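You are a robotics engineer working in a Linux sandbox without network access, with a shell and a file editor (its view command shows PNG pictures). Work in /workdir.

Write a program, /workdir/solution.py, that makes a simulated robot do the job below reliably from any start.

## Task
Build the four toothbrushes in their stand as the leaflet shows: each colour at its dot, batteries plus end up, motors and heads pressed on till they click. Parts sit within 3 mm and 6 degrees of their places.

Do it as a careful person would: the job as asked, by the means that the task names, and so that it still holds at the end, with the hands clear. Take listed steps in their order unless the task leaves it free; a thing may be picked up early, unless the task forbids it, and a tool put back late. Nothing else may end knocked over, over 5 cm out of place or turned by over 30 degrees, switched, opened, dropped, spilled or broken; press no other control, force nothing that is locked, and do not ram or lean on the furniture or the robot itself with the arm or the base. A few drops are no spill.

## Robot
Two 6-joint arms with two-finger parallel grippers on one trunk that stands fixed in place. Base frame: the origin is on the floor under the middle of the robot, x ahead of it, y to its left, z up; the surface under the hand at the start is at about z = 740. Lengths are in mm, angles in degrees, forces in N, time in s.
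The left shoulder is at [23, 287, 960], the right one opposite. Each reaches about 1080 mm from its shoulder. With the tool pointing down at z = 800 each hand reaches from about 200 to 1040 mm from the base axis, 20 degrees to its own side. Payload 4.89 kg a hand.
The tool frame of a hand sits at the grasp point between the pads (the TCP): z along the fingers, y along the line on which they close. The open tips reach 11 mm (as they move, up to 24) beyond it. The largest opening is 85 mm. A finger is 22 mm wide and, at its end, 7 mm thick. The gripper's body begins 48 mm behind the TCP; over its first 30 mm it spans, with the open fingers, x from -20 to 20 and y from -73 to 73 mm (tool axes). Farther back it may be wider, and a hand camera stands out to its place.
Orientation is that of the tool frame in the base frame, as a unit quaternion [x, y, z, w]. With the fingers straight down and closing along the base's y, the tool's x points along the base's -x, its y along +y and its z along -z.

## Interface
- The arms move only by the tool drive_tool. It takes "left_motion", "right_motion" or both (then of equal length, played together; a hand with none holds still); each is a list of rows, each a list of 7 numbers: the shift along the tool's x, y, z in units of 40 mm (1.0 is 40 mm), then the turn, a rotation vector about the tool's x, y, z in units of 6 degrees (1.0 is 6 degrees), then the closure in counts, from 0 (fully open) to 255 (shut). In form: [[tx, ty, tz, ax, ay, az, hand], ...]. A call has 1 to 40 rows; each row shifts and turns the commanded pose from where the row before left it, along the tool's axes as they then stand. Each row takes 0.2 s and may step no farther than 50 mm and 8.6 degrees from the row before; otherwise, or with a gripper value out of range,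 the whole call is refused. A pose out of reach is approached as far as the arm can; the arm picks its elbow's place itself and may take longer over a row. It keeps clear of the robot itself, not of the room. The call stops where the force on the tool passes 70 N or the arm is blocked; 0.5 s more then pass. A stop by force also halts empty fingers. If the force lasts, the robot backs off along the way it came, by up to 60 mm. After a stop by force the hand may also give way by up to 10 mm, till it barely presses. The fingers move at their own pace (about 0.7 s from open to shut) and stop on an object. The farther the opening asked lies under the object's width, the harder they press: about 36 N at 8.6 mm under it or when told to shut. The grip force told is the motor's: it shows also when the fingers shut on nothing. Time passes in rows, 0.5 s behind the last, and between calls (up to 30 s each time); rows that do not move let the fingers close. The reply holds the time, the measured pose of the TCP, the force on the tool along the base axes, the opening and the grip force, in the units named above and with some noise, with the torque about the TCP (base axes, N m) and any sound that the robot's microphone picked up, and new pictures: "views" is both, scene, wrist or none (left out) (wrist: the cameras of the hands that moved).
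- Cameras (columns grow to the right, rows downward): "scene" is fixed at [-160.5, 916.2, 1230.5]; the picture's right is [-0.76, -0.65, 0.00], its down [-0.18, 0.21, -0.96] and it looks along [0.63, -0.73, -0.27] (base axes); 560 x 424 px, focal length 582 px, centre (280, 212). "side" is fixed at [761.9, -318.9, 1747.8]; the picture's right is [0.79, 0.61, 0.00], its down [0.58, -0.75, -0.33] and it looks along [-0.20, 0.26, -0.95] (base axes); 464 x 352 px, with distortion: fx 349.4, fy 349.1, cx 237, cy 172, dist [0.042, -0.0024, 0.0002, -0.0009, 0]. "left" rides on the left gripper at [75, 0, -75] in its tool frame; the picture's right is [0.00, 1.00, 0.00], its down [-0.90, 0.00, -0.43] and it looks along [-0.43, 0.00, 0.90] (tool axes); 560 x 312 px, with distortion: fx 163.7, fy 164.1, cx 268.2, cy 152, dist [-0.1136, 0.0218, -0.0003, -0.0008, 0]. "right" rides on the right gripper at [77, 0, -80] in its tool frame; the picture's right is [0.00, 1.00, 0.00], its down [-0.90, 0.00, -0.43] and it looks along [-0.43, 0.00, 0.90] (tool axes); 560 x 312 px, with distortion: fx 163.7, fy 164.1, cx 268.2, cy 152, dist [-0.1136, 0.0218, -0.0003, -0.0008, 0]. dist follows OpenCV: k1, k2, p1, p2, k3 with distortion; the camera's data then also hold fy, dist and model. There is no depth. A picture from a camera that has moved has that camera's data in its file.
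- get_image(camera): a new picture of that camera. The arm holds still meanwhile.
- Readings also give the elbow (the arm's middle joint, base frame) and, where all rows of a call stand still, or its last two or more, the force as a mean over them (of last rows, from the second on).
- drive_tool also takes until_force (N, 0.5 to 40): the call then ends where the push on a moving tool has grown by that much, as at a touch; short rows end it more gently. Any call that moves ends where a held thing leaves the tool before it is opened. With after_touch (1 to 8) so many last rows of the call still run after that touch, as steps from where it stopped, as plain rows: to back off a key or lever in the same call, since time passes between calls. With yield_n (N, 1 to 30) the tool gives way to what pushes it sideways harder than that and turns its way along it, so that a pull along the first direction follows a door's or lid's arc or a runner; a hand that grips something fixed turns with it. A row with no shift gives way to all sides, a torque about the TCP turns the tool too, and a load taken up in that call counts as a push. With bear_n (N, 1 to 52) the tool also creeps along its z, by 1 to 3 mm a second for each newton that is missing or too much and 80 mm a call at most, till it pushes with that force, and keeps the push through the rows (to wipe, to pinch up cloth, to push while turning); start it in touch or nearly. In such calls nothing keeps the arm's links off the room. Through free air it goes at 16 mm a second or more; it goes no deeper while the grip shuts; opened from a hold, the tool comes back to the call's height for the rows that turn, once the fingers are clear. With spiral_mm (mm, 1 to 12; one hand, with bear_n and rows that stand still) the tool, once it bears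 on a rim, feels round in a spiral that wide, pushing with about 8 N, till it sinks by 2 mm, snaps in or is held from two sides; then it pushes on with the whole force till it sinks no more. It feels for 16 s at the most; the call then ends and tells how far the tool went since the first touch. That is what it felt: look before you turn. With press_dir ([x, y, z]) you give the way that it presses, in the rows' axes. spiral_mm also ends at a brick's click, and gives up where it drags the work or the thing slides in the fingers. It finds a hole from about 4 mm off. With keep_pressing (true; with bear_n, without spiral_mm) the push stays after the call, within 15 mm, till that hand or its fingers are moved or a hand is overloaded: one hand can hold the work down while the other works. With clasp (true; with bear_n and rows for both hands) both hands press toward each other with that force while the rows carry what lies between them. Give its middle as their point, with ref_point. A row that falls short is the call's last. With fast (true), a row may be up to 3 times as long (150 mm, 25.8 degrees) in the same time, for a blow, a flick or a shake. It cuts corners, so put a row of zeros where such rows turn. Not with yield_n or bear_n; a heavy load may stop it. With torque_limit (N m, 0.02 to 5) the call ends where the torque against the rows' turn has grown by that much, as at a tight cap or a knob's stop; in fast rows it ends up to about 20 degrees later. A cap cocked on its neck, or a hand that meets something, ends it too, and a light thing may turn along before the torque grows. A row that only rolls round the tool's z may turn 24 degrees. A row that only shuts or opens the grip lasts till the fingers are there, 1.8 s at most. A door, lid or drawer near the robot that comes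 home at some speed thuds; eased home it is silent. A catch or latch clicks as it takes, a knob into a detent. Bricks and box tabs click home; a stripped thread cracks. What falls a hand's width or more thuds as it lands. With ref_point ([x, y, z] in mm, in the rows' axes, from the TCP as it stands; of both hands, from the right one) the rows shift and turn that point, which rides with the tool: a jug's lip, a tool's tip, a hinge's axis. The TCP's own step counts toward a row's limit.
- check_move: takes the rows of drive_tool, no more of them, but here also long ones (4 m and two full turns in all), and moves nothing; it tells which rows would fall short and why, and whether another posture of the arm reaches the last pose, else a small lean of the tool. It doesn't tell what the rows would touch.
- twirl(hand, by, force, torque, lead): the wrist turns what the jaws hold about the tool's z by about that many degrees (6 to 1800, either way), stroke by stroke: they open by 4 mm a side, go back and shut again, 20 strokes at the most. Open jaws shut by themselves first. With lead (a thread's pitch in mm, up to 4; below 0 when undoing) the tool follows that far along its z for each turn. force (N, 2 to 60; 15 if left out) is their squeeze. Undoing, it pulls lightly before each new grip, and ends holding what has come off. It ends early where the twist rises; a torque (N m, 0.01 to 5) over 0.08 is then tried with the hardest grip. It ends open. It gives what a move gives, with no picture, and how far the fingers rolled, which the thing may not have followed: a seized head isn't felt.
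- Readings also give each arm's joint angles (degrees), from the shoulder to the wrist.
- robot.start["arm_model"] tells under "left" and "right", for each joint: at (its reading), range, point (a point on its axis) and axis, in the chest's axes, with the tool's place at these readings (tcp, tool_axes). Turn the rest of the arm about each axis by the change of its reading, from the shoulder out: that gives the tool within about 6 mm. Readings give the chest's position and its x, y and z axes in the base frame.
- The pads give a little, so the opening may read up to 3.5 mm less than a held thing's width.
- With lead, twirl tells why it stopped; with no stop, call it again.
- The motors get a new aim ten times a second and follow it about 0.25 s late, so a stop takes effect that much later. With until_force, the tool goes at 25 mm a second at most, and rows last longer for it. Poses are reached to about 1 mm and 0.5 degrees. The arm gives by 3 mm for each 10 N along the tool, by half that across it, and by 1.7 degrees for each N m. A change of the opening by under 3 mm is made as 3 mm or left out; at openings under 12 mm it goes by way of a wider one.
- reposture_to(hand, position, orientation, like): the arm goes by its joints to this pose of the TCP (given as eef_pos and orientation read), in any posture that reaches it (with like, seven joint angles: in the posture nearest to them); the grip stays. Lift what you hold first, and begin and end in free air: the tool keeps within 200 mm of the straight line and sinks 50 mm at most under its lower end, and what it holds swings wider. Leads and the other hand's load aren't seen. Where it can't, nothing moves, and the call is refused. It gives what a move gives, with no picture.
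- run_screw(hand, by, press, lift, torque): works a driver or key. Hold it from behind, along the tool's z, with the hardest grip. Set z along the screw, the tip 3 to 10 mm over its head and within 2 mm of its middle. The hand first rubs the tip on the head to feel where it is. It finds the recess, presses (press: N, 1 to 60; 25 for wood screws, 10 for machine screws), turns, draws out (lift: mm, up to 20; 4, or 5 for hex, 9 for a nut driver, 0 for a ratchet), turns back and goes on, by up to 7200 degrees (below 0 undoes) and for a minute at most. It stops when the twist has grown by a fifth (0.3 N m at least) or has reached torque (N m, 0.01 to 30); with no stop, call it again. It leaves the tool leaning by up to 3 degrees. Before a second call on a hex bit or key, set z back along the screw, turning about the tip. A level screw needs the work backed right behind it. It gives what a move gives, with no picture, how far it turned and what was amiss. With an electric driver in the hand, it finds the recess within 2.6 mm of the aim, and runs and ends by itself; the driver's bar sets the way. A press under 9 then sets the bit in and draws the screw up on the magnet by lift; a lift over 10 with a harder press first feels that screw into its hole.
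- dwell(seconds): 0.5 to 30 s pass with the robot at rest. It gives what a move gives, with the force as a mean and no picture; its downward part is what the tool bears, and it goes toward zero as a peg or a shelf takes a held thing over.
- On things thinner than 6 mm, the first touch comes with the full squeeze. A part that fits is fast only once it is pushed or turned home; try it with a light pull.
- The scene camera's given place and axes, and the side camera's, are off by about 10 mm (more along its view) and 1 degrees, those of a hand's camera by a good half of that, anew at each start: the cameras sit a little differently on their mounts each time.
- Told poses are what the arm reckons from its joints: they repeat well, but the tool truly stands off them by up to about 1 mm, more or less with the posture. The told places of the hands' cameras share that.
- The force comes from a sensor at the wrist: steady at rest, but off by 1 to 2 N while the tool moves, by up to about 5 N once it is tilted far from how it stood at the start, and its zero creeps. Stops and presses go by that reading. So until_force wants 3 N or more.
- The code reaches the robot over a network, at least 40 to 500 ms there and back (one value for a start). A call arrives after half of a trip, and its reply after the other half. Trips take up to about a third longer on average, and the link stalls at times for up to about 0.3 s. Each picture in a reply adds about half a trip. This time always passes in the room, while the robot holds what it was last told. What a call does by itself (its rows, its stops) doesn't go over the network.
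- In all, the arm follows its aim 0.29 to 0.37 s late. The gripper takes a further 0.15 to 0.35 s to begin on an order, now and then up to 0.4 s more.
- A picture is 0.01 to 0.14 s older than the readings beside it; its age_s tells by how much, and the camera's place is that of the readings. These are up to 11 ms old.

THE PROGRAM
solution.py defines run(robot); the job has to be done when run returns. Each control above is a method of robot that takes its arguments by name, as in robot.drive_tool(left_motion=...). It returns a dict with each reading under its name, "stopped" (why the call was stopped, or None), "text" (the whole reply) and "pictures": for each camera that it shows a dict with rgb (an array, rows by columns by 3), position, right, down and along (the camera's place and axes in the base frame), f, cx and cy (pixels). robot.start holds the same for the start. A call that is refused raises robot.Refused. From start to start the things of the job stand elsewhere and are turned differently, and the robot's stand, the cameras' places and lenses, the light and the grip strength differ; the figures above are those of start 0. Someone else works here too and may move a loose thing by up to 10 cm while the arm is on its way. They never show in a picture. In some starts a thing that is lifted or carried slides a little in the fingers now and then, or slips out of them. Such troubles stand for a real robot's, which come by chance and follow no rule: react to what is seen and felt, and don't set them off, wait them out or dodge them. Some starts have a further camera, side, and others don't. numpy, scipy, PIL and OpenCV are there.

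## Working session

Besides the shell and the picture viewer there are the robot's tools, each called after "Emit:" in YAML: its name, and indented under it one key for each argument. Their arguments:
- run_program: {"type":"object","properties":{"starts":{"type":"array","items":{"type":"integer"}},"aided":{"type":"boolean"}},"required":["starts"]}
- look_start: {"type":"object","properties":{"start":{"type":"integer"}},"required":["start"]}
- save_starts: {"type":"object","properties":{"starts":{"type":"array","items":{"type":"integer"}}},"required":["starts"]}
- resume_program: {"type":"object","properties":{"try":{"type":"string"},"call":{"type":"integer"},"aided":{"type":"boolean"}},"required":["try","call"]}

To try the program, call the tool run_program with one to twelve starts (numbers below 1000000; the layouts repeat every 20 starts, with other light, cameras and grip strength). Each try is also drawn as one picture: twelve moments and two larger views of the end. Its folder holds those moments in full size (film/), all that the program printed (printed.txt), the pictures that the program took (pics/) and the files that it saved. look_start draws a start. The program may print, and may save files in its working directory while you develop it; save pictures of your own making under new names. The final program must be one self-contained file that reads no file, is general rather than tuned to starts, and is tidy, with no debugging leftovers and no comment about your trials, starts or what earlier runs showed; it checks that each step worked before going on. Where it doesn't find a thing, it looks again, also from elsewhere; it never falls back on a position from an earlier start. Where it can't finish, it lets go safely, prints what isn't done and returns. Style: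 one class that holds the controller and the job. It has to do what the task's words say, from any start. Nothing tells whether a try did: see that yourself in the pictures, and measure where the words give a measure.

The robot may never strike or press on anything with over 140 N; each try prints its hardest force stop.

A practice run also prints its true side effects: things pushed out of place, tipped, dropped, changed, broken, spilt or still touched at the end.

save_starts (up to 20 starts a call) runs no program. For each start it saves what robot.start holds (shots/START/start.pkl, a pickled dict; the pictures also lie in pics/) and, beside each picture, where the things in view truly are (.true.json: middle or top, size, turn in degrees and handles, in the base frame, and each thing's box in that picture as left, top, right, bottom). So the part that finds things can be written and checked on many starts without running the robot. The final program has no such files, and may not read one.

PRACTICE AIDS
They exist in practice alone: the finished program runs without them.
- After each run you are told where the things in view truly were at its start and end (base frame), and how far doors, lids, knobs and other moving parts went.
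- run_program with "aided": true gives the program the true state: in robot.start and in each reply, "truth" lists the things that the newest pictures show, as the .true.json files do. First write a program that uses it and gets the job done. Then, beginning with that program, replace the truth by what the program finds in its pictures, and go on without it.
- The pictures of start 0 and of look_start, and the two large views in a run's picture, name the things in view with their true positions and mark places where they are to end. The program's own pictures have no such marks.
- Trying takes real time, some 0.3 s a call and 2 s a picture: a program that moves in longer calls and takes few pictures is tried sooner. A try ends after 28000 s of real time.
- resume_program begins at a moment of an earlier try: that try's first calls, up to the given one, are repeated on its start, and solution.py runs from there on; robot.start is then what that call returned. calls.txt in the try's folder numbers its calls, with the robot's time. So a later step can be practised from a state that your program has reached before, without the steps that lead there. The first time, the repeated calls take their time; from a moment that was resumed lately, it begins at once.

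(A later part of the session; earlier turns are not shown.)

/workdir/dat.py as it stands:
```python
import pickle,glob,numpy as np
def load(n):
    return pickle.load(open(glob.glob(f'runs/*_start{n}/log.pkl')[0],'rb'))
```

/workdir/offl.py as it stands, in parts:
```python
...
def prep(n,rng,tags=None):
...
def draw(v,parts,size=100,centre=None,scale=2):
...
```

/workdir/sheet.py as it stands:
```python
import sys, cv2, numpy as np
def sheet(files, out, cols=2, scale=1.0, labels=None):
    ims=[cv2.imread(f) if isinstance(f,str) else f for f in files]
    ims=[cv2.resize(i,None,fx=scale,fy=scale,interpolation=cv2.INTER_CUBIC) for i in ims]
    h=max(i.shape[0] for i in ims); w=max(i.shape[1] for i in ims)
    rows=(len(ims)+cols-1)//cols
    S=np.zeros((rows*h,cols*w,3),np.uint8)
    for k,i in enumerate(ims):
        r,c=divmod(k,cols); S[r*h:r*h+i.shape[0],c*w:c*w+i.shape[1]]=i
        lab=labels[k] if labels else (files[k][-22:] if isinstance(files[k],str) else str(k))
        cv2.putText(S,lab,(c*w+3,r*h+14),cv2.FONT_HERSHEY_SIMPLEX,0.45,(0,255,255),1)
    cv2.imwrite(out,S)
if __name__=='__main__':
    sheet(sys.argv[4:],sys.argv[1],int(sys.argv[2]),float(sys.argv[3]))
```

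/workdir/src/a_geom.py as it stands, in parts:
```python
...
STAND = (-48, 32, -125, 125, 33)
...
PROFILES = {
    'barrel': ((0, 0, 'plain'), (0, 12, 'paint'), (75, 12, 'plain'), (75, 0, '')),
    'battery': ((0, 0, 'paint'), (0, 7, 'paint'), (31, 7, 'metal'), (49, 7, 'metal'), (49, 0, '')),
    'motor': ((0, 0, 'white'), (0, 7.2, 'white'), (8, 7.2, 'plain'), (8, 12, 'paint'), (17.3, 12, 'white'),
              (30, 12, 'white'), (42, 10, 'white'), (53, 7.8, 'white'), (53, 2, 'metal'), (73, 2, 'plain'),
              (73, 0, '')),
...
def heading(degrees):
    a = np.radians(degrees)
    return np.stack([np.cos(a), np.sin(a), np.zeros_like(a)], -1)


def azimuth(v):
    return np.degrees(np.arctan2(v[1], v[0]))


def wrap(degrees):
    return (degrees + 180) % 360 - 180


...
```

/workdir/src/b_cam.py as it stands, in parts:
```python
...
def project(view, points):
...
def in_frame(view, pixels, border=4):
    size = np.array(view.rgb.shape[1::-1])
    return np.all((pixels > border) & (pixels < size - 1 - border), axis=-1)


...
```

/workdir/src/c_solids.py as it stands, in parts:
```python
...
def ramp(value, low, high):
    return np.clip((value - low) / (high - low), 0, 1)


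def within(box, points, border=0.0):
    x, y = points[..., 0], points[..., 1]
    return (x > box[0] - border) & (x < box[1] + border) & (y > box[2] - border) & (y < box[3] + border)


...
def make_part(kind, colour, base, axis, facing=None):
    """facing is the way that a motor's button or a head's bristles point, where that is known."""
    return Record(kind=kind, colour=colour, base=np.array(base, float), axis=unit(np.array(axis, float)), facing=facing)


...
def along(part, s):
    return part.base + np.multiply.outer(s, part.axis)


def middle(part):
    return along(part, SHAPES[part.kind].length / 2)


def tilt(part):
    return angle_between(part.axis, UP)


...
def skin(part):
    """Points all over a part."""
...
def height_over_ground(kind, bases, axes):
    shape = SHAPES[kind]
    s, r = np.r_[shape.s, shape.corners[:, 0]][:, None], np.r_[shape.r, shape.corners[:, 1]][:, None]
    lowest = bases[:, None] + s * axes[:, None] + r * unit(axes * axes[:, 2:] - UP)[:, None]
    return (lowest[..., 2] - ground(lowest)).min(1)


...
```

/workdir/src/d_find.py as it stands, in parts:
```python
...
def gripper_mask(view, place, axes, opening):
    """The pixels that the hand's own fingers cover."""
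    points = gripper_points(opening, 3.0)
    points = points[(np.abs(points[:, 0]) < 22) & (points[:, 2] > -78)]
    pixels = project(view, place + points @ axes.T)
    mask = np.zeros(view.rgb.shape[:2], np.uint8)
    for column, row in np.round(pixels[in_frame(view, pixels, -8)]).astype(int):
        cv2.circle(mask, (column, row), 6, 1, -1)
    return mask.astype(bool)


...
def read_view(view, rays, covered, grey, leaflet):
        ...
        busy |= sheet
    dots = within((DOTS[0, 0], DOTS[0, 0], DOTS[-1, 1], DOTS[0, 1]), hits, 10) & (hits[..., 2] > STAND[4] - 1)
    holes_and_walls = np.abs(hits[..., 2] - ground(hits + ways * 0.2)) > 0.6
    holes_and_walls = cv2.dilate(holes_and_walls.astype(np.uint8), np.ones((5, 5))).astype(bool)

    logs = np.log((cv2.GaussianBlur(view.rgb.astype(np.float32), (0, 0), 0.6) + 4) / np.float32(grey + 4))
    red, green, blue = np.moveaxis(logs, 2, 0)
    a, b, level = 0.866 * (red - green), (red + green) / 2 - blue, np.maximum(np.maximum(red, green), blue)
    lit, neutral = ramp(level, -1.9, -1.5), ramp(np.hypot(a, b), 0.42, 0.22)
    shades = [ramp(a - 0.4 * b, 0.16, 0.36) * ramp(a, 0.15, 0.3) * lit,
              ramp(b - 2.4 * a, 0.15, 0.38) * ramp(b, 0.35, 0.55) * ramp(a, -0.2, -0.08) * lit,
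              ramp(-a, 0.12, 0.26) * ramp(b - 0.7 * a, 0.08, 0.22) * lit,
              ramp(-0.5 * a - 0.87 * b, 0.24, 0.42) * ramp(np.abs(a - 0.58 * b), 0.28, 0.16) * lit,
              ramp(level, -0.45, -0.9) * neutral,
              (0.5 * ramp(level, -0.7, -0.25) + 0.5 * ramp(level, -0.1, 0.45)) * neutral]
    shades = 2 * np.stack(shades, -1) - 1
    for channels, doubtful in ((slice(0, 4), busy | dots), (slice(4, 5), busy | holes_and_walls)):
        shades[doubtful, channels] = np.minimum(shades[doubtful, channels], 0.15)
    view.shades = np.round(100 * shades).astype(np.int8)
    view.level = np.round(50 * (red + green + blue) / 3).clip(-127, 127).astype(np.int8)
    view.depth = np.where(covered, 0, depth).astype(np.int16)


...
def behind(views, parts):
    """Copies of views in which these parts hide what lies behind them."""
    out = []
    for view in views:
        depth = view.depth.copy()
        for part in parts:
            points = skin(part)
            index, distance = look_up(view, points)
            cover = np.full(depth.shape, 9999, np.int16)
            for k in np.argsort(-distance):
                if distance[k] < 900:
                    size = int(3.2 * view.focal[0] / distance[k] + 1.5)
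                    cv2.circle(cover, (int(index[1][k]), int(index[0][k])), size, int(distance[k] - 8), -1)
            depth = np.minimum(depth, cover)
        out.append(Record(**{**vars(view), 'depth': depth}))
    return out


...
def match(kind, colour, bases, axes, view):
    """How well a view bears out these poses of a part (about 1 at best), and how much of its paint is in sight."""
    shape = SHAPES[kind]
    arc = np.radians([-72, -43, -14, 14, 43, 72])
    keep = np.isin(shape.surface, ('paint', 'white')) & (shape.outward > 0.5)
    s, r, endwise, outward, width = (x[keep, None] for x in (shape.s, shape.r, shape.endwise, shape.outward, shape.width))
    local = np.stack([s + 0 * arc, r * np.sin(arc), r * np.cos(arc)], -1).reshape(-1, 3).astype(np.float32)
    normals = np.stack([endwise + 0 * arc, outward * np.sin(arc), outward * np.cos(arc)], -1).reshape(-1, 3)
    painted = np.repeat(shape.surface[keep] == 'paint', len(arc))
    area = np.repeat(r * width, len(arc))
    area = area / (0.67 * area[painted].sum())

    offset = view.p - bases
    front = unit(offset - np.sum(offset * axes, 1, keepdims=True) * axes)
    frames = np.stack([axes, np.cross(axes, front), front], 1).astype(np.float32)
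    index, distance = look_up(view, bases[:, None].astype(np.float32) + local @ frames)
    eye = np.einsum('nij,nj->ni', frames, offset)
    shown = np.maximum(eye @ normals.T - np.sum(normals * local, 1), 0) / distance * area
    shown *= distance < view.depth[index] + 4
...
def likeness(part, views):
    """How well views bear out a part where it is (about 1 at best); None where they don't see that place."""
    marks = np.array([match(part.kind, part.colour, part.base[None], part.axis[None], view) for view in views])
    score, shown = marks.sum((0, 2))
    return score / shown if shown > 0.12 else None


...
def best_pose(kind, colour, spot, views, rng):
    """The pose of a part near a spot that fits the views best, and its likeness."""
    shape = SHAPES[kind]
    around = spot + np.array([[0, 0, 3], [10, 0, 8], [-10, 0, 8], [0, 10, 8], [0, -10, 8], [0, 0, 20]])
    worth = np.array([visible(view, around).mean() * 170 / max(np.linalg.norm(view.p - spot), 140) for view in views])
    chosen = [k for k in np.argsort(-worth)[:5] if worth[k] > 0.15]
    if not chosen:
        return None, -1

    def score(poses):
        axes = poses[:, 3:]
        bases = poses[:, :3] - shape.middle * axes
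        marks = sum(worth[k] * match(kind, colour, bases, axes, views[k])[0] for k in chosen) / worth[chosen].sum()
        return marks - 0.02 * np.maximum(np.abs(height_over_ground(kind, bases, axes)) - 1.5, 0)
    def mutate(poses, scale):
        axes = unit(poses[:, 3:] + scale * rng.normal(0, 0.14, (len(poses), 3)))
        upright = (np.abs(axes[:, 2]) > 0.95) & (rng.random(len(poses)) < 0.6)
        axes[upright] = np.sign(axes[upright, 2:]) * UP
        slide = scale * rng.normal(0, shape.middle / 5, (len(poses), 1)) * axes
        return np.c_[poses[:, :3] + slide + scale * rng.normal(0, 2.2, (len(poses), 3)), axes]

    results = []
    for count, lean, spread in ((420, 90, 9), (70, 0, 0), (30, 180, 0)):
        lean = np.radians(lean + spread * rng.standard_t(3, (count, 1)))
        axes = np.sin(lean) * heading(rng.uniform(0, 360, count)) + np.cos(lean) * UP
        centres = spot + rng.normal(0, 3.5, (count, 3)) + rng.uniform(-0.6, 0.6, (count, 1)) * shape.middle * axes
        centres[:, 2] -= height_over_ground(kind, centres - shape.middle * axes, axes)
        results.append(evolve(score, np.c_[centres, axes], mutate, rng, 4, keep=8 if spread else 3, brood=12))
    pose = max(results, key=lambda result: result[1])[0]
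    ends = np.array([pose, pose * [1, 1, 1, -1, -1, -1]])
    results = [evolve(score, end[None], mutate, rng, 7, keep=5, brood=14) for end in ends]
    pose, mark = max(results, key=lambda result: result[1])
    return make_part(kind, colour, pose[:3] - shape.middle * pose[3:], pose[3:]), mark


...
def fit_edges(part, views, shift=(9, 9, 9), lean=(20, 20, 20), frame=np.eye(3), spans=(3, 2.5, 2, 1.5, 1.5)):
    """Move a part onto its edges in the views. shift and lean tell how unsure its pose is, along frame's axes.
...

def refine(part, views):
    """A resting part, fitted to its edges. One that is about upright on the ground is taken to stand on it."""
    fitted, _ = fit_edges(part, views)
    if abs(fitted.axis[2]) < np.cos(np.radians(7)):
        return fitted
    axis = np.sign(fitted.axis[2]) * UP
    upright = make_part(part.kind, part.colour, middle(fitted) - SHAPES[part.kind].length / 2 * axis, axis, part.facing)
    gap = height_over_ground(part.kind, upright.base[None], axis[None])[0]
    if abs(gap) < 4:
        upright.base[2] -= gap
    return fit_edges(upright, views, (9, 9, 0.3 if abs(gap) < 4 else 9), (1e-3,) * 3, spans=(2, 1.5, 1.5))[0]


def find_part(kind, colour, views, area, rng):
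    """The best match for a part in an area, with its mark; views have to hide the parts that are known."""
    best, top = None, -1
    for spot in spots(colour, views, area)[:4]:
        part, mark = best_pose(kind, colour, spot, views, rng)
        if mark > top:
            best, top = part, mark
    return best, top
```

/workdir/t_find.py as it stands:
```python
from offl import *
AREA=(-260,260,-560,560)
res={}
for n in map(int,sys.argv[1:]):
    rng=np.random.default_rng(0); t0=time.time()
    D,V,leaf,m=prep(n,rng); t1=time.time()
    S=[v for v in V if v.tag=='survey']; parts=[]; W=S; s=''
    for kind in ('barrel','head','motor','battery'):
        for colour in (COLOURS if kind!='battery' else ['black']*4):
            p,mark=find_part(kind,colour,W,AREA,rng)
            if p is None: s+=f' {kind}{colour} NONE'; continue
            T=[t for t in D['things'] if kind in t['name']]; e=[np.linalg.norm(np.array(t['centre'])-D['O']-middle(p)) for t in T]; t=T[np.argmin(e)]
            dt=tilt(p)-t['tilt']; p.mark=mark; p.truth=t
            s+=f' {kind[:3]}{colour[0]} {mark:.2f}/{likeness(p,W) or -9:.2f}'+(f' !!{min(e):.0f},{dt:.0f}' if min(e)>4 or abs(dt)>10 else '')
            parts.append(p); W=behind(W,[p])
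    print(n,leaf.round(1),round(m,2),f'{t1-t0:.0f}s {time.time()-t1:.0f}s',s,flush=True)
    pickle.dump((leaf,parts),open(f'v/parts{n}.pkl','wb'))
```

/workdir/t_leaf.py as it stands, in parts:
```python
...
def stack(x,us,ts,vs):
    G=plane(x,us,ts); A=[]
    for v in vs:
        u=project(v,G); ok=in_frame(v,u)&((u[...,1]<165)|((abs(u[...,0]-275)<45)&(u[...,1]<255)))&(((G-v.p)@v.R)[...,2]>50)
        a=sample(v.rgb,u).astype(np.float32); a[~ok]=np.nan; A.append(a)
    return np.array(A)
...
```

View /workdir/v/a.png

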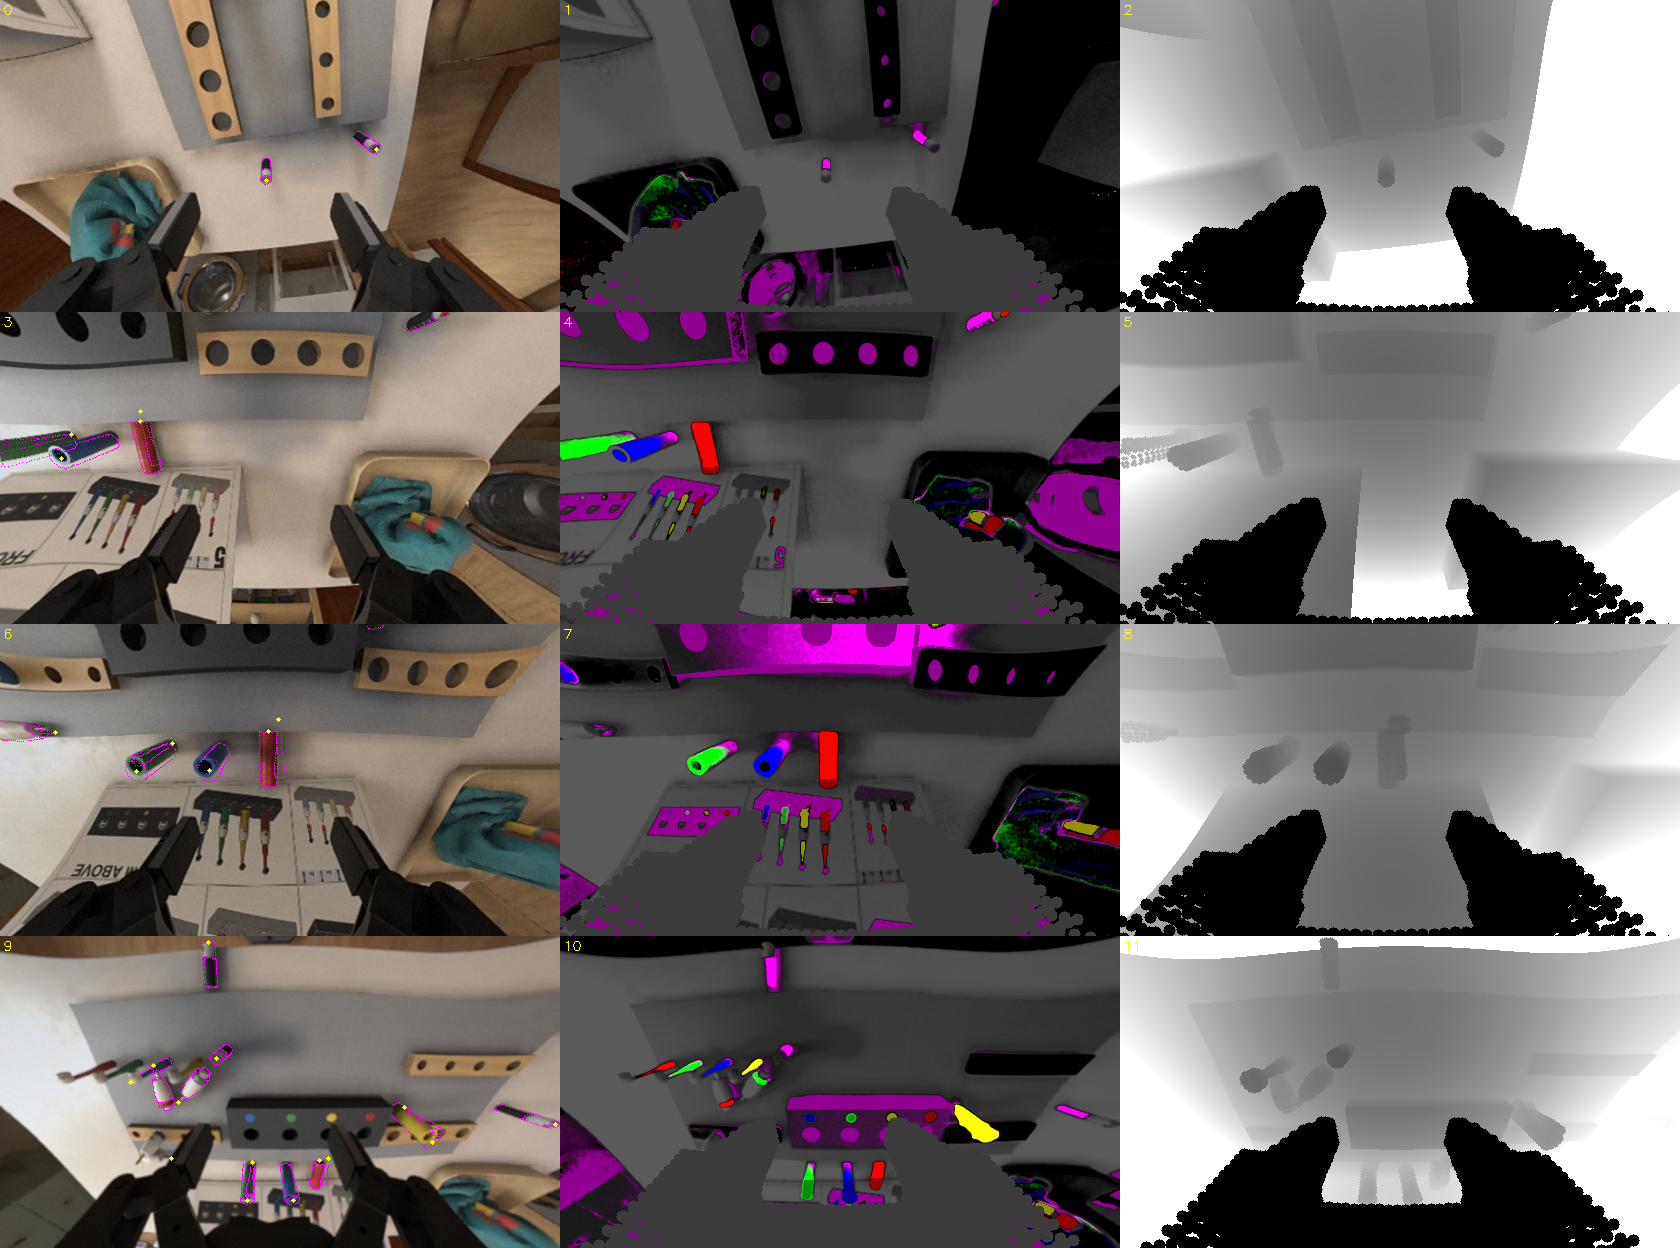

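```bash
cd /workdir && python3 - <<'E'
p='/workdir/src/d_find.py'; s=open(p).read()
def rep(a,b):
    global s
    assert s.count(a)==1,a
    s=s.replace(a,b)
rep("    return mask.astype(bool)\n","    return cv2.morphologyEx(mask, cv2.MORPH_CLOSE, np.ones((19, 19))).astype(bool)\n")
rep(s[s.index("    lit, neutral ="):s.index("    for channels, doubtful")],
'''    dark, neutral = ramp(level, -0.3, -0.9), ramp(np.hypot(a, b), 0.42, 0.22)
    on_stand = within(STAND, hits, 2)
    black = ramp(level + 0.5 * on_stand, -0.45, -0.9) * neutral
    white = (0.5 * ramp(level, -0.7, -0.25) + 0.5 * ramp(level, -0.1, 0.45)) * neutral
    a, b = a * (1 + 0.8 * dark), b * (1 + 0.8 * dark)
    colours = np.stack([ramp(a - 0.4 * b, 0.14, 0.32) * ramp(a, 0.15, 0.3),
                        ramp(b - 2.4 * a, 0.15, 0.36) * ramp(b, 0.33, 0.52) * ramp(a + 0.1 * b, -0.15, -0.03),
                        ramp(-a, 0.1, 0.22) * ramp(b - 0.7 * a, 0.08, 0.22) * ramp(-a - 0.3 * b, -0.05, 0.1),
                        ramp(-0.5 * a - 0.87 * b, 0.2, 0.38) * ramp(np.abs(a - 0.58 * b), 0.3, 0.18)], -1)
    colours *= ramp(level, -2.0, -1.5)[..., None]
    shades = np.dstack([colours - (1 - colours) * (1 - 0.7 * dark * neutral)[..., None], 2 * black - 1, 2 * white - 1])
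''')
rep(s[s.index("            points = skin(part)\n"):s.index("        out.append(Record(**")],
'''            points = skin(part)
            pixels = project(view, points)
            if in_frame(view, pixels).any():
                cover, hull = np.zeros(depth.shape, np.uint8), cv2.convexHull(np.round(pixels).astype(np.int32))
                cv2.polylines(cv2.fillConvexPoly(cover, hull, 1), [hull], True, 1, 3)
                np.minimum(depth, int(np.linalg.norm(points - view.p, axis=1).min()) - 6, depth, where=cover > 0)
''')
rep("np.argsort(-worth)[:5]","np.argsort(-worth)[:6]")
rep("""    keep = np.isin(shape.surface, ('paint', 'white')) & (shape.outward > 0.5)
    s, r, endwise, outward, width = (x[keep, None] for x in (shape.s, shape.r, shape.endwise, shape.outward, shape.width))
""","""    keep = np.isin(shape.surface, ('paint', 'white'))
    s, r, endwise, outward, width = (x[keep, None] for x in (shape.s, shape.r, shape.endwise, shape.outward, shape.width))
    arc = arc * np.where(outward > 0.5, 1, 2.08)
""")
rep("""len(arc))
    area = np.repeat(r * width, len(arc))
""","""arc.shape[1])
    area = np.ravel(r * width * np.gradient(arc, axis=1) * 2)
""")
open(p,'w').write(s)
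p='/workdir/src/a_geom.py'; s=open(p).read()
rep("((0, 0, 'plain'), (0, 12, 'paint'), (75, 12, 'plain'), (75, 0, ''))","((0, 0, 'plain'), (0, 7.6, 'paint'), (0, 12, 'paint'), (75, 12, 'paint'), (75, 7.6, 'plain'), (75, 0, ''))")
rep("((0, 0, 'white'), (0, 7.2, 'white'), (8, 7.2, 'plain')","((0, 0, 'plain'), (0, 7.2, 'white'), (8, 7.2, 'plain')")
rep("(53, 7.8, 'white'), (53, 2","(53, 7.8, 'plain'), (53, 2")
open(p,'w').write(s)
p='/workdir/t_find.py'; s=open(p).read()
rep("            T=[t for","            near=sorted(W,key=lambda v:np.linalg.norm(v.p-middle(p)))[:6]; p=refine(p,near)\n            if kind=='barrel' and p.axis[2]<-.7: p=make_part(kind,colour,along(p,75),-p.axis)\n            T=[t for")
rep("s+=f' {kind[:3]}{colour[0]} {mark:.2f}/{likeness(p,W) or -9:.2f}'","s+=f' {kind[:3]}{colour[0]} {mark:.1f}/{likeness(p,near) or -9:.1f}'")
open(p,'w').write(s)
E
(python3 t_find.py $(seq 100 109) > o1.txt 2>&1 &  python3 t_find.py $(seq 110 119) > o2.txt 2>&1; wait); cat o1.txt o2.txt
```

```text
100 [217.1 -54.9  10.2] 0.67 5s 10s  barr -0.0/0.1 bary 0.2/0.3 barg 0.3/0.4 barb 0.5/0.7 hear 0.3/0.6 heay 0.3/0.5 heag 0.4/0.7 heab 0.3/0.7 motr 1.5/1.7 moty 1.0/1.2 motg 1.4/1.6 motb 1.4/1.8 batb 0.4/0.5 batb 0.3/0.8 batb 0.3/0.8 batb 0.1/0.2
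101 [209.4 -18.3  15.8] 0.68 5s 9s  barr 0.3/0.6 bary 0.6/0.8 barg 0.3/0.6 barb 0.3/0.7 hear 0.3/0.6 heay 0.3/0.4 heag 0.4/0.7 heab 0.4/0.7 motr 1.6/1.8 moty 0.7/1.1 motg 1.5/1.7 motb 1.1/1.3 batb 0.4/0.9 batb 0.4/0.3 batb 0.3/0.8 batb 0.3/0.7 !!390,79
102 [212.2  10.    8.9] 0.67 5s 10s  barr 0.4/0.7 bary 0.3/0.5 barg 0.5/0.8 barb 0.3/0.5 hear 0.4/0.6 heay 0.3/0.4 heag 0.4/0.7 heab 0.4/0.7 motr 1.4/1.7 moty 1.1/1.2 motg 1.1/1.9 motb 1.5/1.7 batb 0.3/0.8 batb 0.3/0.7 batb 0.3/0.7 batb 0.2/0.2
103 [178.9 -29.    2. ] 0.7 4s 10s  barr 0.5/0.6 !!1,11 bary 0.4/0.7 barg 0.2/0.4 barb 0.2/0.3 hear 0.3/0.5 !!318,69 heay 0.3/0.5 heag 0.3/0.5 heab 0.3/0.5 motr 1.4/1.5 moty 1.1/0.9 motg 1.3/2.2 motb -0.0/-0.2 !!5,0 batb 0.3/0.7 batb 0.3/0.6 batb 0.3/0.5 batb 0.2/0.2
104 [144.7  12.5   2. ] 0.78 5s 11s  barr 0.3/0.6 bary 0.3/0.5 barg 0.2/0.4 barb 0.3/0.6 hear 0.4/0.7 heay 0.3/0.4 heag 0.3/0.6 heab 0.4/0.7 motr 1.6/1.8 moty 1.1/1.3 motg 1.6/1.9 motb 1.1/1.6 batb 0.4/0.9 batb 0.4/1.0 batb 0.3/0.6 batb 0.3/0.3
105 [196.6   1.2  -7.8] 0.72 6s 12s  barr 0.4/0.6 bary 0.5/0.8 barg 0.3/0.6 barb 0.5/0.6 hear 0.3/0.6 heay 0.3/-1.0 !!520,70 heag 0.3/0.6 heab 0.3/0.7 motr 1.2/1.5 moty 1.0/1.3 motg 0.4/0.3 motb 0.3/0.7 batb 0.3/0.6 batb 0.2/0.5 batb 0.2/0.6 batb 0.2/0.5
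106 [201.3  20.1  10.3] 0.71 5s 11s  barr 0.3/0.5 bary 0.3/0.5 barg 0.4/0.7 barb 0.2/0.5 hear 0.4/0.6 heay 0.3/0.4 heag 0.4/0.7 heab 0.4/0.7 motr 1.7/1.8 moty 1.0/1.3 motg 0.4/0.4 motb 1.4/1.5 batb 0.4/0.9 batb 0.4/0.9 batb 0.4/1.0 batb 0.3/0.9
107 [186.6   8.3  -4.5] 0.71 5s 8s  barr 0.3/0.6 bary 0.2/0.4 barg 0.3/0.5 barb 0.4/0.6 hear 0.3/0.5 heay 0.2/0.2 heag 0.3/0.5 heab 0.3/0.5 motr 1.6/2.0 moty 0.9/1.0 motg 1.3/1.4 motb 1.3/1.6 batb 0.4/0.9 batb 0.3/0.6 batb 0.2/0.5 batb 0.1/-0.0
108 [189.   13.7  -0.2] 0.74 5s 10s  barr 0.3/0.7 bary 0.3/0.5 barg 0.3/0.6 barb 0.5/0.7 hear 0.4/0.7 heay 0.3/0.5 heag 0.4/0.7 heab 0.4/0.8 motr 1.4/1.8 moty 1.2/1.3 motg 1.5/1.7 motb 1.4/1.6 batb 0.4/1.0 batb 0.4/0.4 batb 0.3/0.9 batb 0.3/0.6
109 [215.9  38.5 -10.4] 0.73 5s 11s  barr 0.3/0.6 bary 0.3/0.5 barg 0.3/0.5 barb 0.3/0.5 hear 0.3/0.6 heay 0.3/0.6 heag 0.4/0.7 heab 0.4/0.7 motr 1.3/1.4 moty 0.8/1.0 motg 0.0/0.5 motb 1.6/1.7 batb 0.3/0.6 batb 0.3/0.7 batb 0.3/0.5 batb 0.2/0.2
110 [213.6  21.3   4. ] 0.69 5s 11s  barr 0.3/0.5 bary 0.3/0.4 barg 0.3/0.5 barb 0.4/0.5 hear 0.3/0.6 heay 0.3/0.4 heag 0.3/0.6 heab 0.4/0.6 motr 1.6/1.7 moty 0.9/0.9 motg 0.3/0.3 motb 1.6/1.8 batb 0.4/0.8 batb 0.3/0.8 batb 0.3/0.4 batb 0.3/0.7
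111 [203.3  33.1  -7.1] 0.69 7s 11s  barr 0.4/0.7 bary 0.4/0.5 barg 0.3/0.6 barb 0.2/0.2 hear 0.4/0.7 heay 0.3/0.4 heag 0.4/0.7 heab 0.4/0.7 motr 1.6/1.8 moty 1.3/1.5 motg 1.5/1.6 motb 1.4/1.5 batb 0.5/1.1 batb 0.4/1.0 batb 0.3/0.6 batb 0.2/0.3
112 [184.   16.   13.3] 0.71 5s 10s  barr 0.3/0.7 bary 0.3/0.5 barg 0.3/0.5 barb 0.3/0.5 hear 0.4/0.6 heay 0.3/0.4 heag 0.4/0.7 heab 0.3/0.7 motr 1.5/1.8 moty 1.1/1.4 motg 1.5/1.7 motb 1.2/1.3 batb 0.3/1.0 batb 0.4/0.7 batb 0.3/0.7 batb 0.2/0.4
113 [218.9 -27.6   2.7] 0.71 5s 11s  barr 0.6/0.9 bary 0.3/0.6 barg 0.4/0.6 barb 0.2/0.4 hear 0.4/0.7 heay 0.3/0.5 heag 0.4/0.7 heab 0.4/0.8 motr 1.6/1.8 moty 1.2/1.3 motg 1.3/1.6 motb 1.3/1.5 batb 0.5/0.8 batb 0.4/1.0 batb 0.3/0.9 batb 0.2/0.1
114 [199.  -30.7   0.5] 0.66 5s 11s  barr 0.2/0.4 bary 0.3/0.5 barg 0.4/0.7 barb 0.3/0.6 hear 0.1/0.3 heay 0.2/0.2 heag 0.3/0.5 heab 0.2/0.4 motr 1.7/1.8 moty 0.8/1.0 motg 1.4/1.6 motb 1.4/1.5 batb 0.3/0.7 batb 0.3/0.7 batb 0.2/0.3 batb 0.2/0.5
115 [217.5  30.7  -6.7] 0.67 5s 9s  barr 0.3/0.6 bary 0.6/0.8 barg 0.6/0.7 barb 0.3/0.5 hear 0.3/0.6 heay 0.3/0.6 !!499,76 heag 0.3/0.6 heab 0.3/0.7 motr 1.5/2.0 moty 0.9/1.2 motg 1.5/1.8 motb 1.2/1.1 batb 0.4/0.7 batb 0.4/1.0 batb 0.4/0.8 batb 0.3/0.6
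116 [183.2  12.4   9.6] 0.68 5s 10s  barr 0.3/0.6 bary 0.3/0.5 barg 0.3/0.6 barb 0.2/0.4 hear 0.3/0.6 heay 0.3/0.4 heag 0.4/0.6 heab 0.3/0.6 motr 1.6/1.9 moty 1.1/1.1 motg 1.4/1.8 motb 1.6/1.9 batb 0.4/0.5 batb 0.4/1.0 batb 0.4/0.9 batb 0.4/0.8
117 [201.9 -20.7 -10.1] 0.72 5s 10s  barr 0.5/0.7 bary 0.3/0.6 barg 0.3/0.6 barb 0.2/0.3 hear 0.4/0.7 heay 0.3/0.4 heag 0.4/0.6 heab 0.4/0.7 motr 1.3/1.5 moty 0.8/0.9 motg 1.5/1.9 motb 1.1/1.5 batb 0.4/1.0 batb 0.4/0.8 batb 0.4/1.0 batb 0.3/0.4
118 [210.2  54.   -8.5] 0.71 5s 10s  barr 0.3/0.6 bary 0.3/0.5 barg 0.3/0.6 barb 0.3/0.6 hear 0.2/0.4 heay 0.2/0.3 heag 0.3/0.6 heab 0.2/0.5 motr 1.3/1.5 moty 0.8/0.8 motg 0.3/0.2 motb 1.2/1.2 batb 0.3/0.7 batb 0.3/0.6 batb 0.2/0.4 batb 0.1/0.1
119 [199.6  19.4  -6.6] 0.73 6s 10s  barr 0.3/0.6 bary 0.5/0.7 barg 0.2/0.4 barb 0.3/0.5 hear 0.3/0.5 heay 0.3/0.4 heag 0.4/0.6 heab 0.4/0.7 motr 1.5/1.6 moty 0.7/0.8 motg 1.6/1.9 motb 1.0/1.2 batb 0.5/0.8 batb 0.4/0.9 batb 0.4/0.6 batb 0.3/0.5
```

```bash
cd /workdir && cat > t_fine.py <<'E'
from offl import *
np.set_printoptions(suppress=True,precision=2,linewidth=150)
out=[];ims=[];labs=[]
for n in map(int,sys.argv[2:]):
    rng=np.random.default_rng(0)
    D,V,leaf,m=prep(n,rng); leaf,parts=pickle.load(open(f'v/parts{n}.pkl','rb'))
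    for p in parts:
        C=[v for v in V if v.tag[0]=='close' and v.tag[2]==p.truth['centre']]
        if np.linalg.norm(np.array(p.truth['centre'])-D['O']-middle(p))>10: continue
        C=behind(C,[q for q in parts if q is not p and np.linalg.norm(middle(q)-middle(p))<110 and np.linalg.norm(middle(q)-middle(p))>15])
        q=refine(p,C); _,met=fit_edges(q,C,spans=(1.5,))
        t=p.truth; e=middle(q)-(np.array(t['centre'])-D['O']-[.05,-.1,0]); f,_=fit_edges(q,C)
        up=t['tilt']<5
        dyaw=0 if up else wrap(2*(azimuth(q.axis)-t['yaw']+90))/2
        out.append((n,p.kind,up,e,middle(q)-middle(p),tilt(f)-t['tilt'],dyaw,met,likeness(q,C),e@q.axis))
        if len(ims)<60 and (p.kind!='head' or p.colour=='red'): ims.append(draw(C[0],[q],80,middle(q),2)); labs.append(f'{n} {np.linalg.norm(e):.1f}')
pickle.dump(out,open(f'v/fine{sys.argv[1]}.pkl','wb')); sheet(ims,f'v/fine{sys.argv[1]}.png',10,1.0,labs)
E
cat > t_fine2.py <<'E'
import pickle,numpy as np
np.set_printoptions(suppress=True,precision=2,linewidth=150)
o=pickle.load(open('v/fine0.pkl','rb'))+pickle.load(open('v/fine1.pkl','rb'))
for k in ('barrel','battery','motor','head'):
  for up in (True,False):
    s=[x for x in o if x[1]==k and x[2]==up]
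    if not s: continue
    e=np.array([x[3] for x in s]); d=np.array([x[4] for x in s]); t=np.array([x[5] for x in s]); t=np.where(abs(t)>90,0,t); y=np.array([x[6] for x in s])
    print(k,up,len(s),'mean',e.mean(0),'sd',e.std(0),'max',abs(e).max(0),'| vs survey sd',d.std(0),'| tilt',np.round([t.mean(),t.std(),abs(t).max()],1),'yaw',np.round([np.median(abs(y)),abs(y).max()],1),'met',np.percentile([x[7] for x in s],[0,10,50]),'like',np.percentile([x[8] or -9 for x in s],[0,10,50]),'ax',round(np.mean([x[9] for x in s]),2))
E
(python3 t_fine.py 0 $(seq 100 109) > o1.txt 2>&1 &  python3 t_fine.py 1 $(seq 110 119) > o2.txt 2>&1; wait); cat o1.txt o2.txt; python3 t_fine2.py
```

```text
barrel True 67 mean [ 0.14 -0.42  0.32] sd [0.16 0.22 0.17] max [0.79 1.26 0.67] | vs survey sd [0.18 0.18 0.15] | tilt [0.5 0.3 1.4] yaw [0. 0.] met [0.82 0.86 0.91] like [0.3  0.41 0.61] ax 0.32
barrel False 13 mean [ 0.4  -0.29 -1.82] sd [0.51 0.45 1.23] max [0.99 1.26 4.84] | vs survey sd [0.43 0.42 1.25] | tilt [-0.   3.9 10.6] yaw [0.4 3. ] met [0.85 0.86 0.89] like [0.69 0.77 0.83] ax -0.34
battery True 73 mean [ 0.44 -0.41 -0.48] sd [0.21 0.24 0.03] max [0.82 0.82 0.55] | vs survey sd [0.24 0.22 0.06] | tilt [0.9 0.5 2.8] yaw [0. 0.] met [0.64 0.74 0.79] like [0.1  0.39 0.79] ax -0.48
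battery False 6 mean [-0.51 -0.8  -1.23] sd [1.03 0.42 0.61] max [1.87 1.33 1.84] | vs survey sd [0.99 0.3  0.75] | tilt [1.3 2.1 3.6] yaw [0.8 1.5] met [0.68 0.72 0.8 ] like [-0.25 -0.24  0.01] ax 0.66
motor True 7 mean [-0.07  0.43  1.67] sd [0.85 2.2  3.02] max [2.14 5.79 9.07] | vs survey sd [0.93 0.31 2.94] | tilt [0.9 1.3 4.1] yaw [0. 0.] met [0.53 0.7  0.87] like [-0.45 -0.38 -0.14] ax 1.67
motor False 73 mean [ 0.38 -0.68 -1.33] sd [0.52 0.46 0.74] max [1.62 1.77 3.14] | vs survey sd [0.32 0.28 0.63] | tilt [-1.2  1.3  5.4] yaw [ 3.8 89.9] met [0.6  0.72 0.81] like [1.34 1.5  1.73] ax 0.12
head True 77 mean [ 2.21 -0.38 -1.12] sd [0.2  0.22 2.07] max [2.91 0.89 9.75] | vs survey sd [0.19 0.19 2.08] | tilt [0.7 0.3 2.1] yaw [0. 0.] met [0.84 0.93 0.96] like [0.15 0.35 0.54] ax -1.12
```

View /workdir/v/fine0.png

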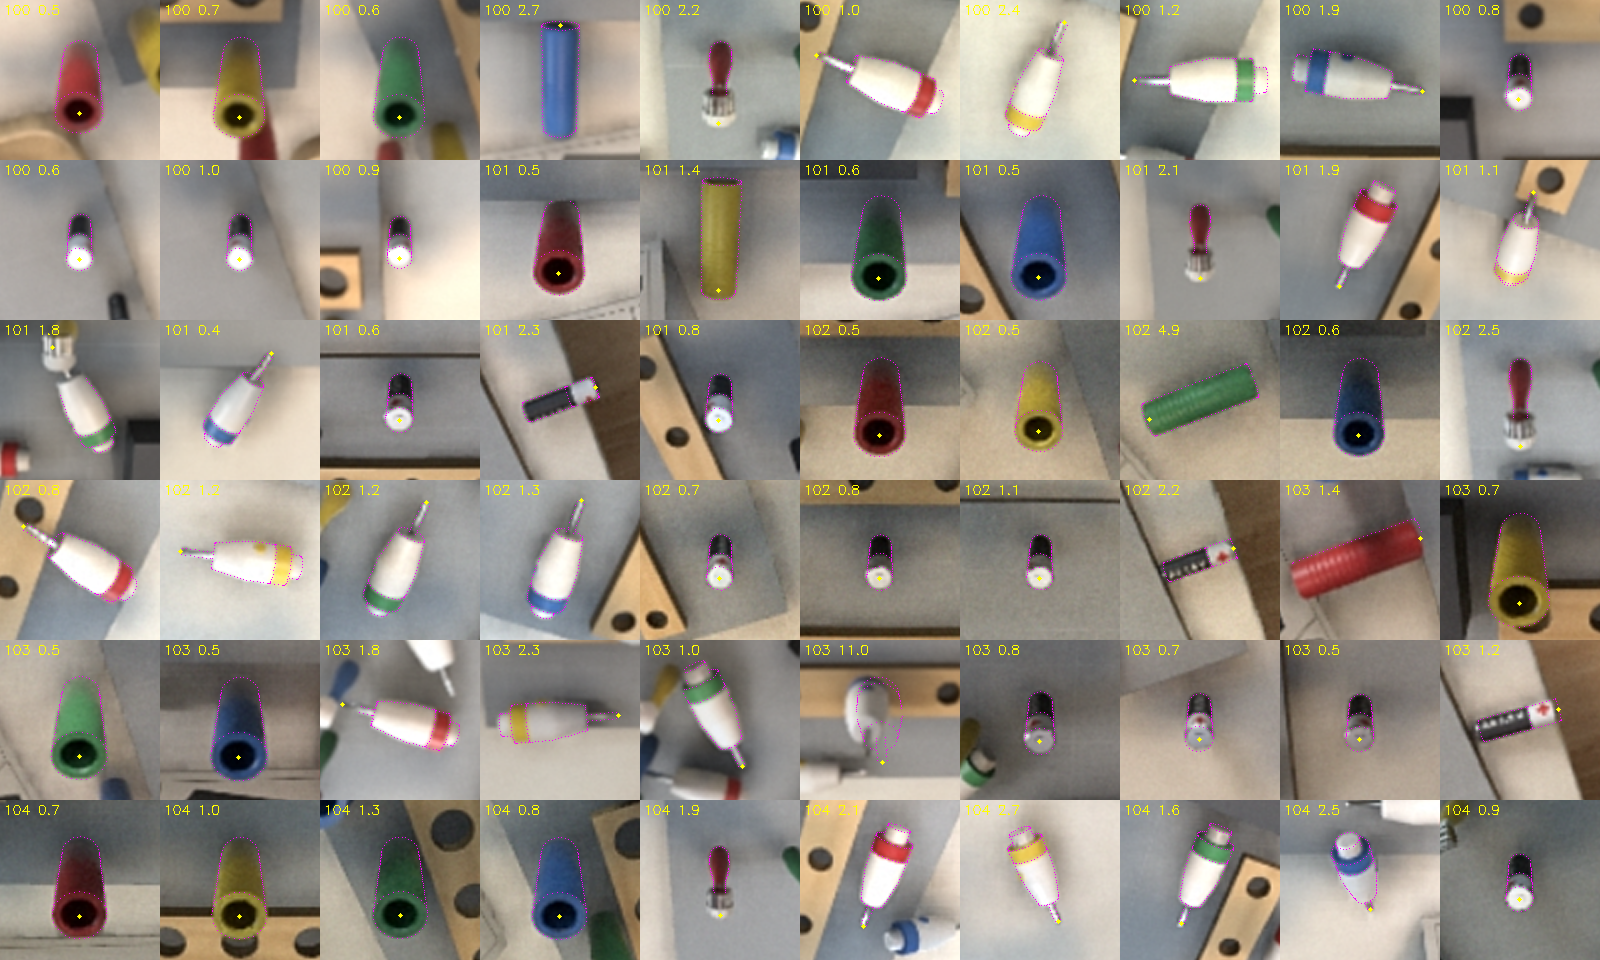

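```bash
cd /workdir && cat > ed.py <<'E'
class F:
    def __init__(s,p): s.p='/workdir/'+p; s.s=open(s.p).read()
    def rep(s,a,b,n=1):
        assert s.s.count(a)==n,(s.s.count(a),a); s.s=s.s.replace(a,b); s.save(); return s
    def span(s,a,b,new):
        assert s.s.count(a)==1,(s.s.count(a),a); i=s.s.index(a); j=s.s.index(b,i); s.s=s.s[:i]+new+s.s[j:]; s.save(); return s
    def save(s): open(s.p,'w').write(s.s)
E
python3 - <<'E'
from ed import F
f=F('src/d_find.py')
f.rep("np.radians([-72, -43, -14, 14, 43, 72])","np.radians([-56, -33, -11, 11, 33, 56])")
f.rep("np.where(outward > 0.5, 1, 2.08)","np.where(outward > 0.5, 1, 2.68)")
f.rep("area / (0.67 * area[painted].sum())","area / (0.8 * area[painted].sum())")
f.rep("black = ramp(level + 0.5 * on_stand, -0.45, -0.9) * neutral","black = cv2.morphologyEx(ramp(level + 0.5 * on_stand, -0.4, -0.85) * neutral, cv2.MORPH_CLOSE, np.ones((4, 4)), anchor=(1, 1)) if 0 else cv2.morphologyEx(ramp(level + 0.5 * on_stand, -0.4, -0.85) * neutral, cv2.MORPH_CLOSE, np.ones((3, 3)))")
f.span("    black = cv2.morph","    white =","""    black = ramp(level + 0.5 * on_stand, -0.4, -0.85) * neutral
    black = cv2.morphologyEx(black.astype(np.float32), cv2.MORPH_CLOSE, np.ones((3, 3)))
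""")
f.rep("shades[doubtful, channels], 0.15)","shades[doubtful, channels], 0.3)")
f.rep("np.argsort(-worth)[:6]","np.argsort(-worth)[:7]")
f.span("    for count, lean, spread in","        centres[:, 2] -=","""    for count, lean, spread, scatter in ((400, 90, 9, 3.5), (130, 0, 0, 7), (30, 180, 0, 3.5)):
        lean = np.radians(lean + spread * rng.standard_t(3, (count, 1)))
        axes = np.sin(lean) * heading(rng.uniform(0, 360, count)) + np.cos(lean) * UP
        centres = spot + rng.normal(0, scatter, (count, 3)) + rng.uniform(-0.6, 0.6, (count, 1)) * shape.middle * axes
""")
f.span("def refine(","def find_part",'''def refine(part, views):
    """A resting part, fitted to its edges. One that is about upright on the ground is taken to stand on it."""
    part = fit_edges(part, views)[0]
    upright = abs(part.axis[2]) > np.cos(np.radians(7))
    if upright:
        axis = np.sign(part.axis[2]) * UP
        part = make_part(part.kind, part.colour, middle(part) - SHAPES[part.kind].length / 2 * axis, axis, part.facing)
    for _ in range(2):
        gap = height_over_ground(part.kind, part.base[None], part.axis[None])[0]
        resting = abs(gap) < (12 if upright and part.kind == 'head' else 4)
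        part.base[2] -= gap * resting
        part = fit_edges(part, views, (9, 9, 0.03 if resting else 9), (1e-3 if upright else 1,) * 3, spans=(2, 1.5))[0]
    return part


''')
f.rep("""                cv2.polylines(cv2.fillConvexPoly(cover, hull, 1), [hull], True, 1, 3)
                np.minimum(depth, int(np.linalg.norm(points - view.p, axis=1).min()) - 6, depth, where=cover > 0)""","""                cv2.polylines(cv2.fillConvexPoly(cover, hull, 1), [hull], True, 1, 4)
                np.minimum(depth, int(np.linalg.norm(points - view.p, axis=1).min()) - 6, depth, where=cover > 0)""")
f=F('t_find.py')
f.rep("s+=f' {kind[:3]}{colour[0]} {mark:.1f}/{likeness(p,near) or -9:.1f}'+(f' !!{min(e):.0f},{dt:.0f}' if min(e)>4 or abs(dt)>10 else '')",
"""bad=min(e)>4 or abs(dt)>10; p.like=likeness(p,near) or -9; p.met=fit_edges(p,near,spans=(1.5,))[1]; p.bad=bad
            if bad: s+=f' {kind[:3]}{colour[0]} {mark:.2f}/{p.like:.2f}/{p.met:.2f} !!{min(e):.0f},{dt:.0f} at {middle(p).round()}'""")
f.rep("print(n,leaf.round(1),round(m,2),f'{t1-t0:.0f}s {time.time()-t1:.0f}s',s,flush=True)","if s: print(n,s,flush=True)")
E
cat > t_find2.py <<'E'
import pickle,numpy as np
P=[p for n in range(100,120) for p in pickle.load(open(f'v/parts{n}.pkl','rb'))[1]]
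for k in ('barrel','battery','motor','head'):
  for up in (True,False):
    s=[p for p in P if p.kind==k and (p.truth['tilt']<5)==up and not p.bad]
    if s: print(k,up,len(s),*[f"{a} {np.percentile([getattr(p,a) for p in s],[0,10,50]).round(2)}" for a in ('mark','like','met')])
E
cat > both.sh <<'E'
(python3 t_find.py $(seq 100 109) > o1.txt 2>&1 &  python3 t_find.py $(seq 110 119) > o2.txt 2>&1; wait); cat o1.txt o2.txt; python3 t_find2.py
(python3 t_fine.py 0 $(seq 100 109) > o1.txt 2>&1 &  python3 t_fine.py 1 $(seq 110 119) > o2.txt 2>&1; wait); cat o1.txt o2.txt; python3 t_fine2.py
E
bash both.sh
```

```text
101  batb 0.41/0.81/0.80 !!395,89 at [243. 129.   0.]
107  batb 0.14/0.44/0.57 !!129,107 at [  -5. -122.    6.]
109  batb 0.44/-0.10/0.51 !!138,100 at [-254.   87.   -1.]
112  batb 0.50/-0.04/0.56 !!197,103 at [178. 522.  60.]
barrel True 67 mark [0.05 0.24 0.33] like [0.17 0.41 0.6 ] met [0.64 0.74 0.82]
barrel False 13 mark [0.45 0.49 0.56] like [0.61 0.63 0.8 ] met [0.72 0.75 0.81]
battery True 70 mark [0.2  0.28 0.38] like [0.25 0.59 0.9 ] met [0.67 0.74 0.8 ]
battery False 6 mark [0.31 0.31 0.45] like [0.24 0.26 0.43] met [0.65 0.7  0.77]
motor True 7 mark [0.24 0.29 0.36] like [0.29 0.29 0.36] met [0.79 0.82 0.84]
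motor False 73 mark [0.7  0.97 1.38] like [0.79 1.12 1.66] met [0.61 0.69 0.77]
head True 80 mark [0.19 0.3  0.39] like [0.31 0.47 0.7 ] met [0.8  0.87 0.95]
barrel True 67 mean [ 0.12 -0.44  0.47] sd [0.15 0.21 0.17] max [0.45 1.28 0.5 ] | vs survey sd [0.18 0.17 0.  ] | tilt [0.5 0.3 1.3] yaw [0. 0.] met [0.81 0.85 0.91] like [0.32 0.44 0.64] ax 0.47
barrel False 13 mean [ 0.05 -0.59  0.01] sd [0.41 0.46 1.41] max [0.84 1.56 4.82] | vs survey sd [0.28 0.52 1.68] | tilt [ 0.9  3.3 10.2] yaw [0.3 3.7] met [0.83 0.85 0.89] like [0.86 0.88 0.94] ax 0.07
battery True 70 mean [ 0.43 -0.41 -0.5 ] sd [0.2  0.24 0.  ] max [0.8  0.82 0.5 ] | vs survey sd [0.24 0.22 0.  ] | tilt [0.8 0.4 2.1] yaw [0. 0.] met [0.64 0.74 0.79] like [0.3  0.62 0.96] ax -0.5
battery False 6 mean [-0.17 -1.06  1.3 ] sd [1.55 0.59 0.89] max [2.47 1.67 2.98] | vs survey sd [1.04 0.57 0.99] | tilt [1.5 3.4 7.3] yaw [1.1 2.2] met [0.75 0.75 0.78] like [-0.2  -0.17  0.23] ax 0.25
motor True 7 mean [ 0.21 -0.48  0.53] sd [0.15 0.23 0.09] max [0.41 0.76 0.75] | vs survey sd [0.15 0.14 0.09] | tilt [0.3 0.2 0.7] yaw [0. 0.] met [0.82 0.83 0.88] like [-0.38 -0.3  -0.17] ax 0.53
motor False 73 mean [-0.05 -0.31  0.44] sd [0.56 0.58 0.62] max [1.34 1.61 2.69] | vs survey sd [0.4  0.39 0.61] | tilt [-1.2  1.3  5.4] yaw [ 3.7 89.9] met [0.65 0.73 0.81] like [1.32 1.54 1.85] ax 0.49
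head True 80 mean [ 2.18 -0.38 -0.25] sd [0.2  0.21 0.  ] max [2.91 0.89 0.25] | vs survey sd [0.2  0.19 0.  ] | tilt [0.6 0.3 1.7] yaw [0. 0.] met [0.76 0.86 0.96] like [0.19 0.44 0.63] ax -0.25
```

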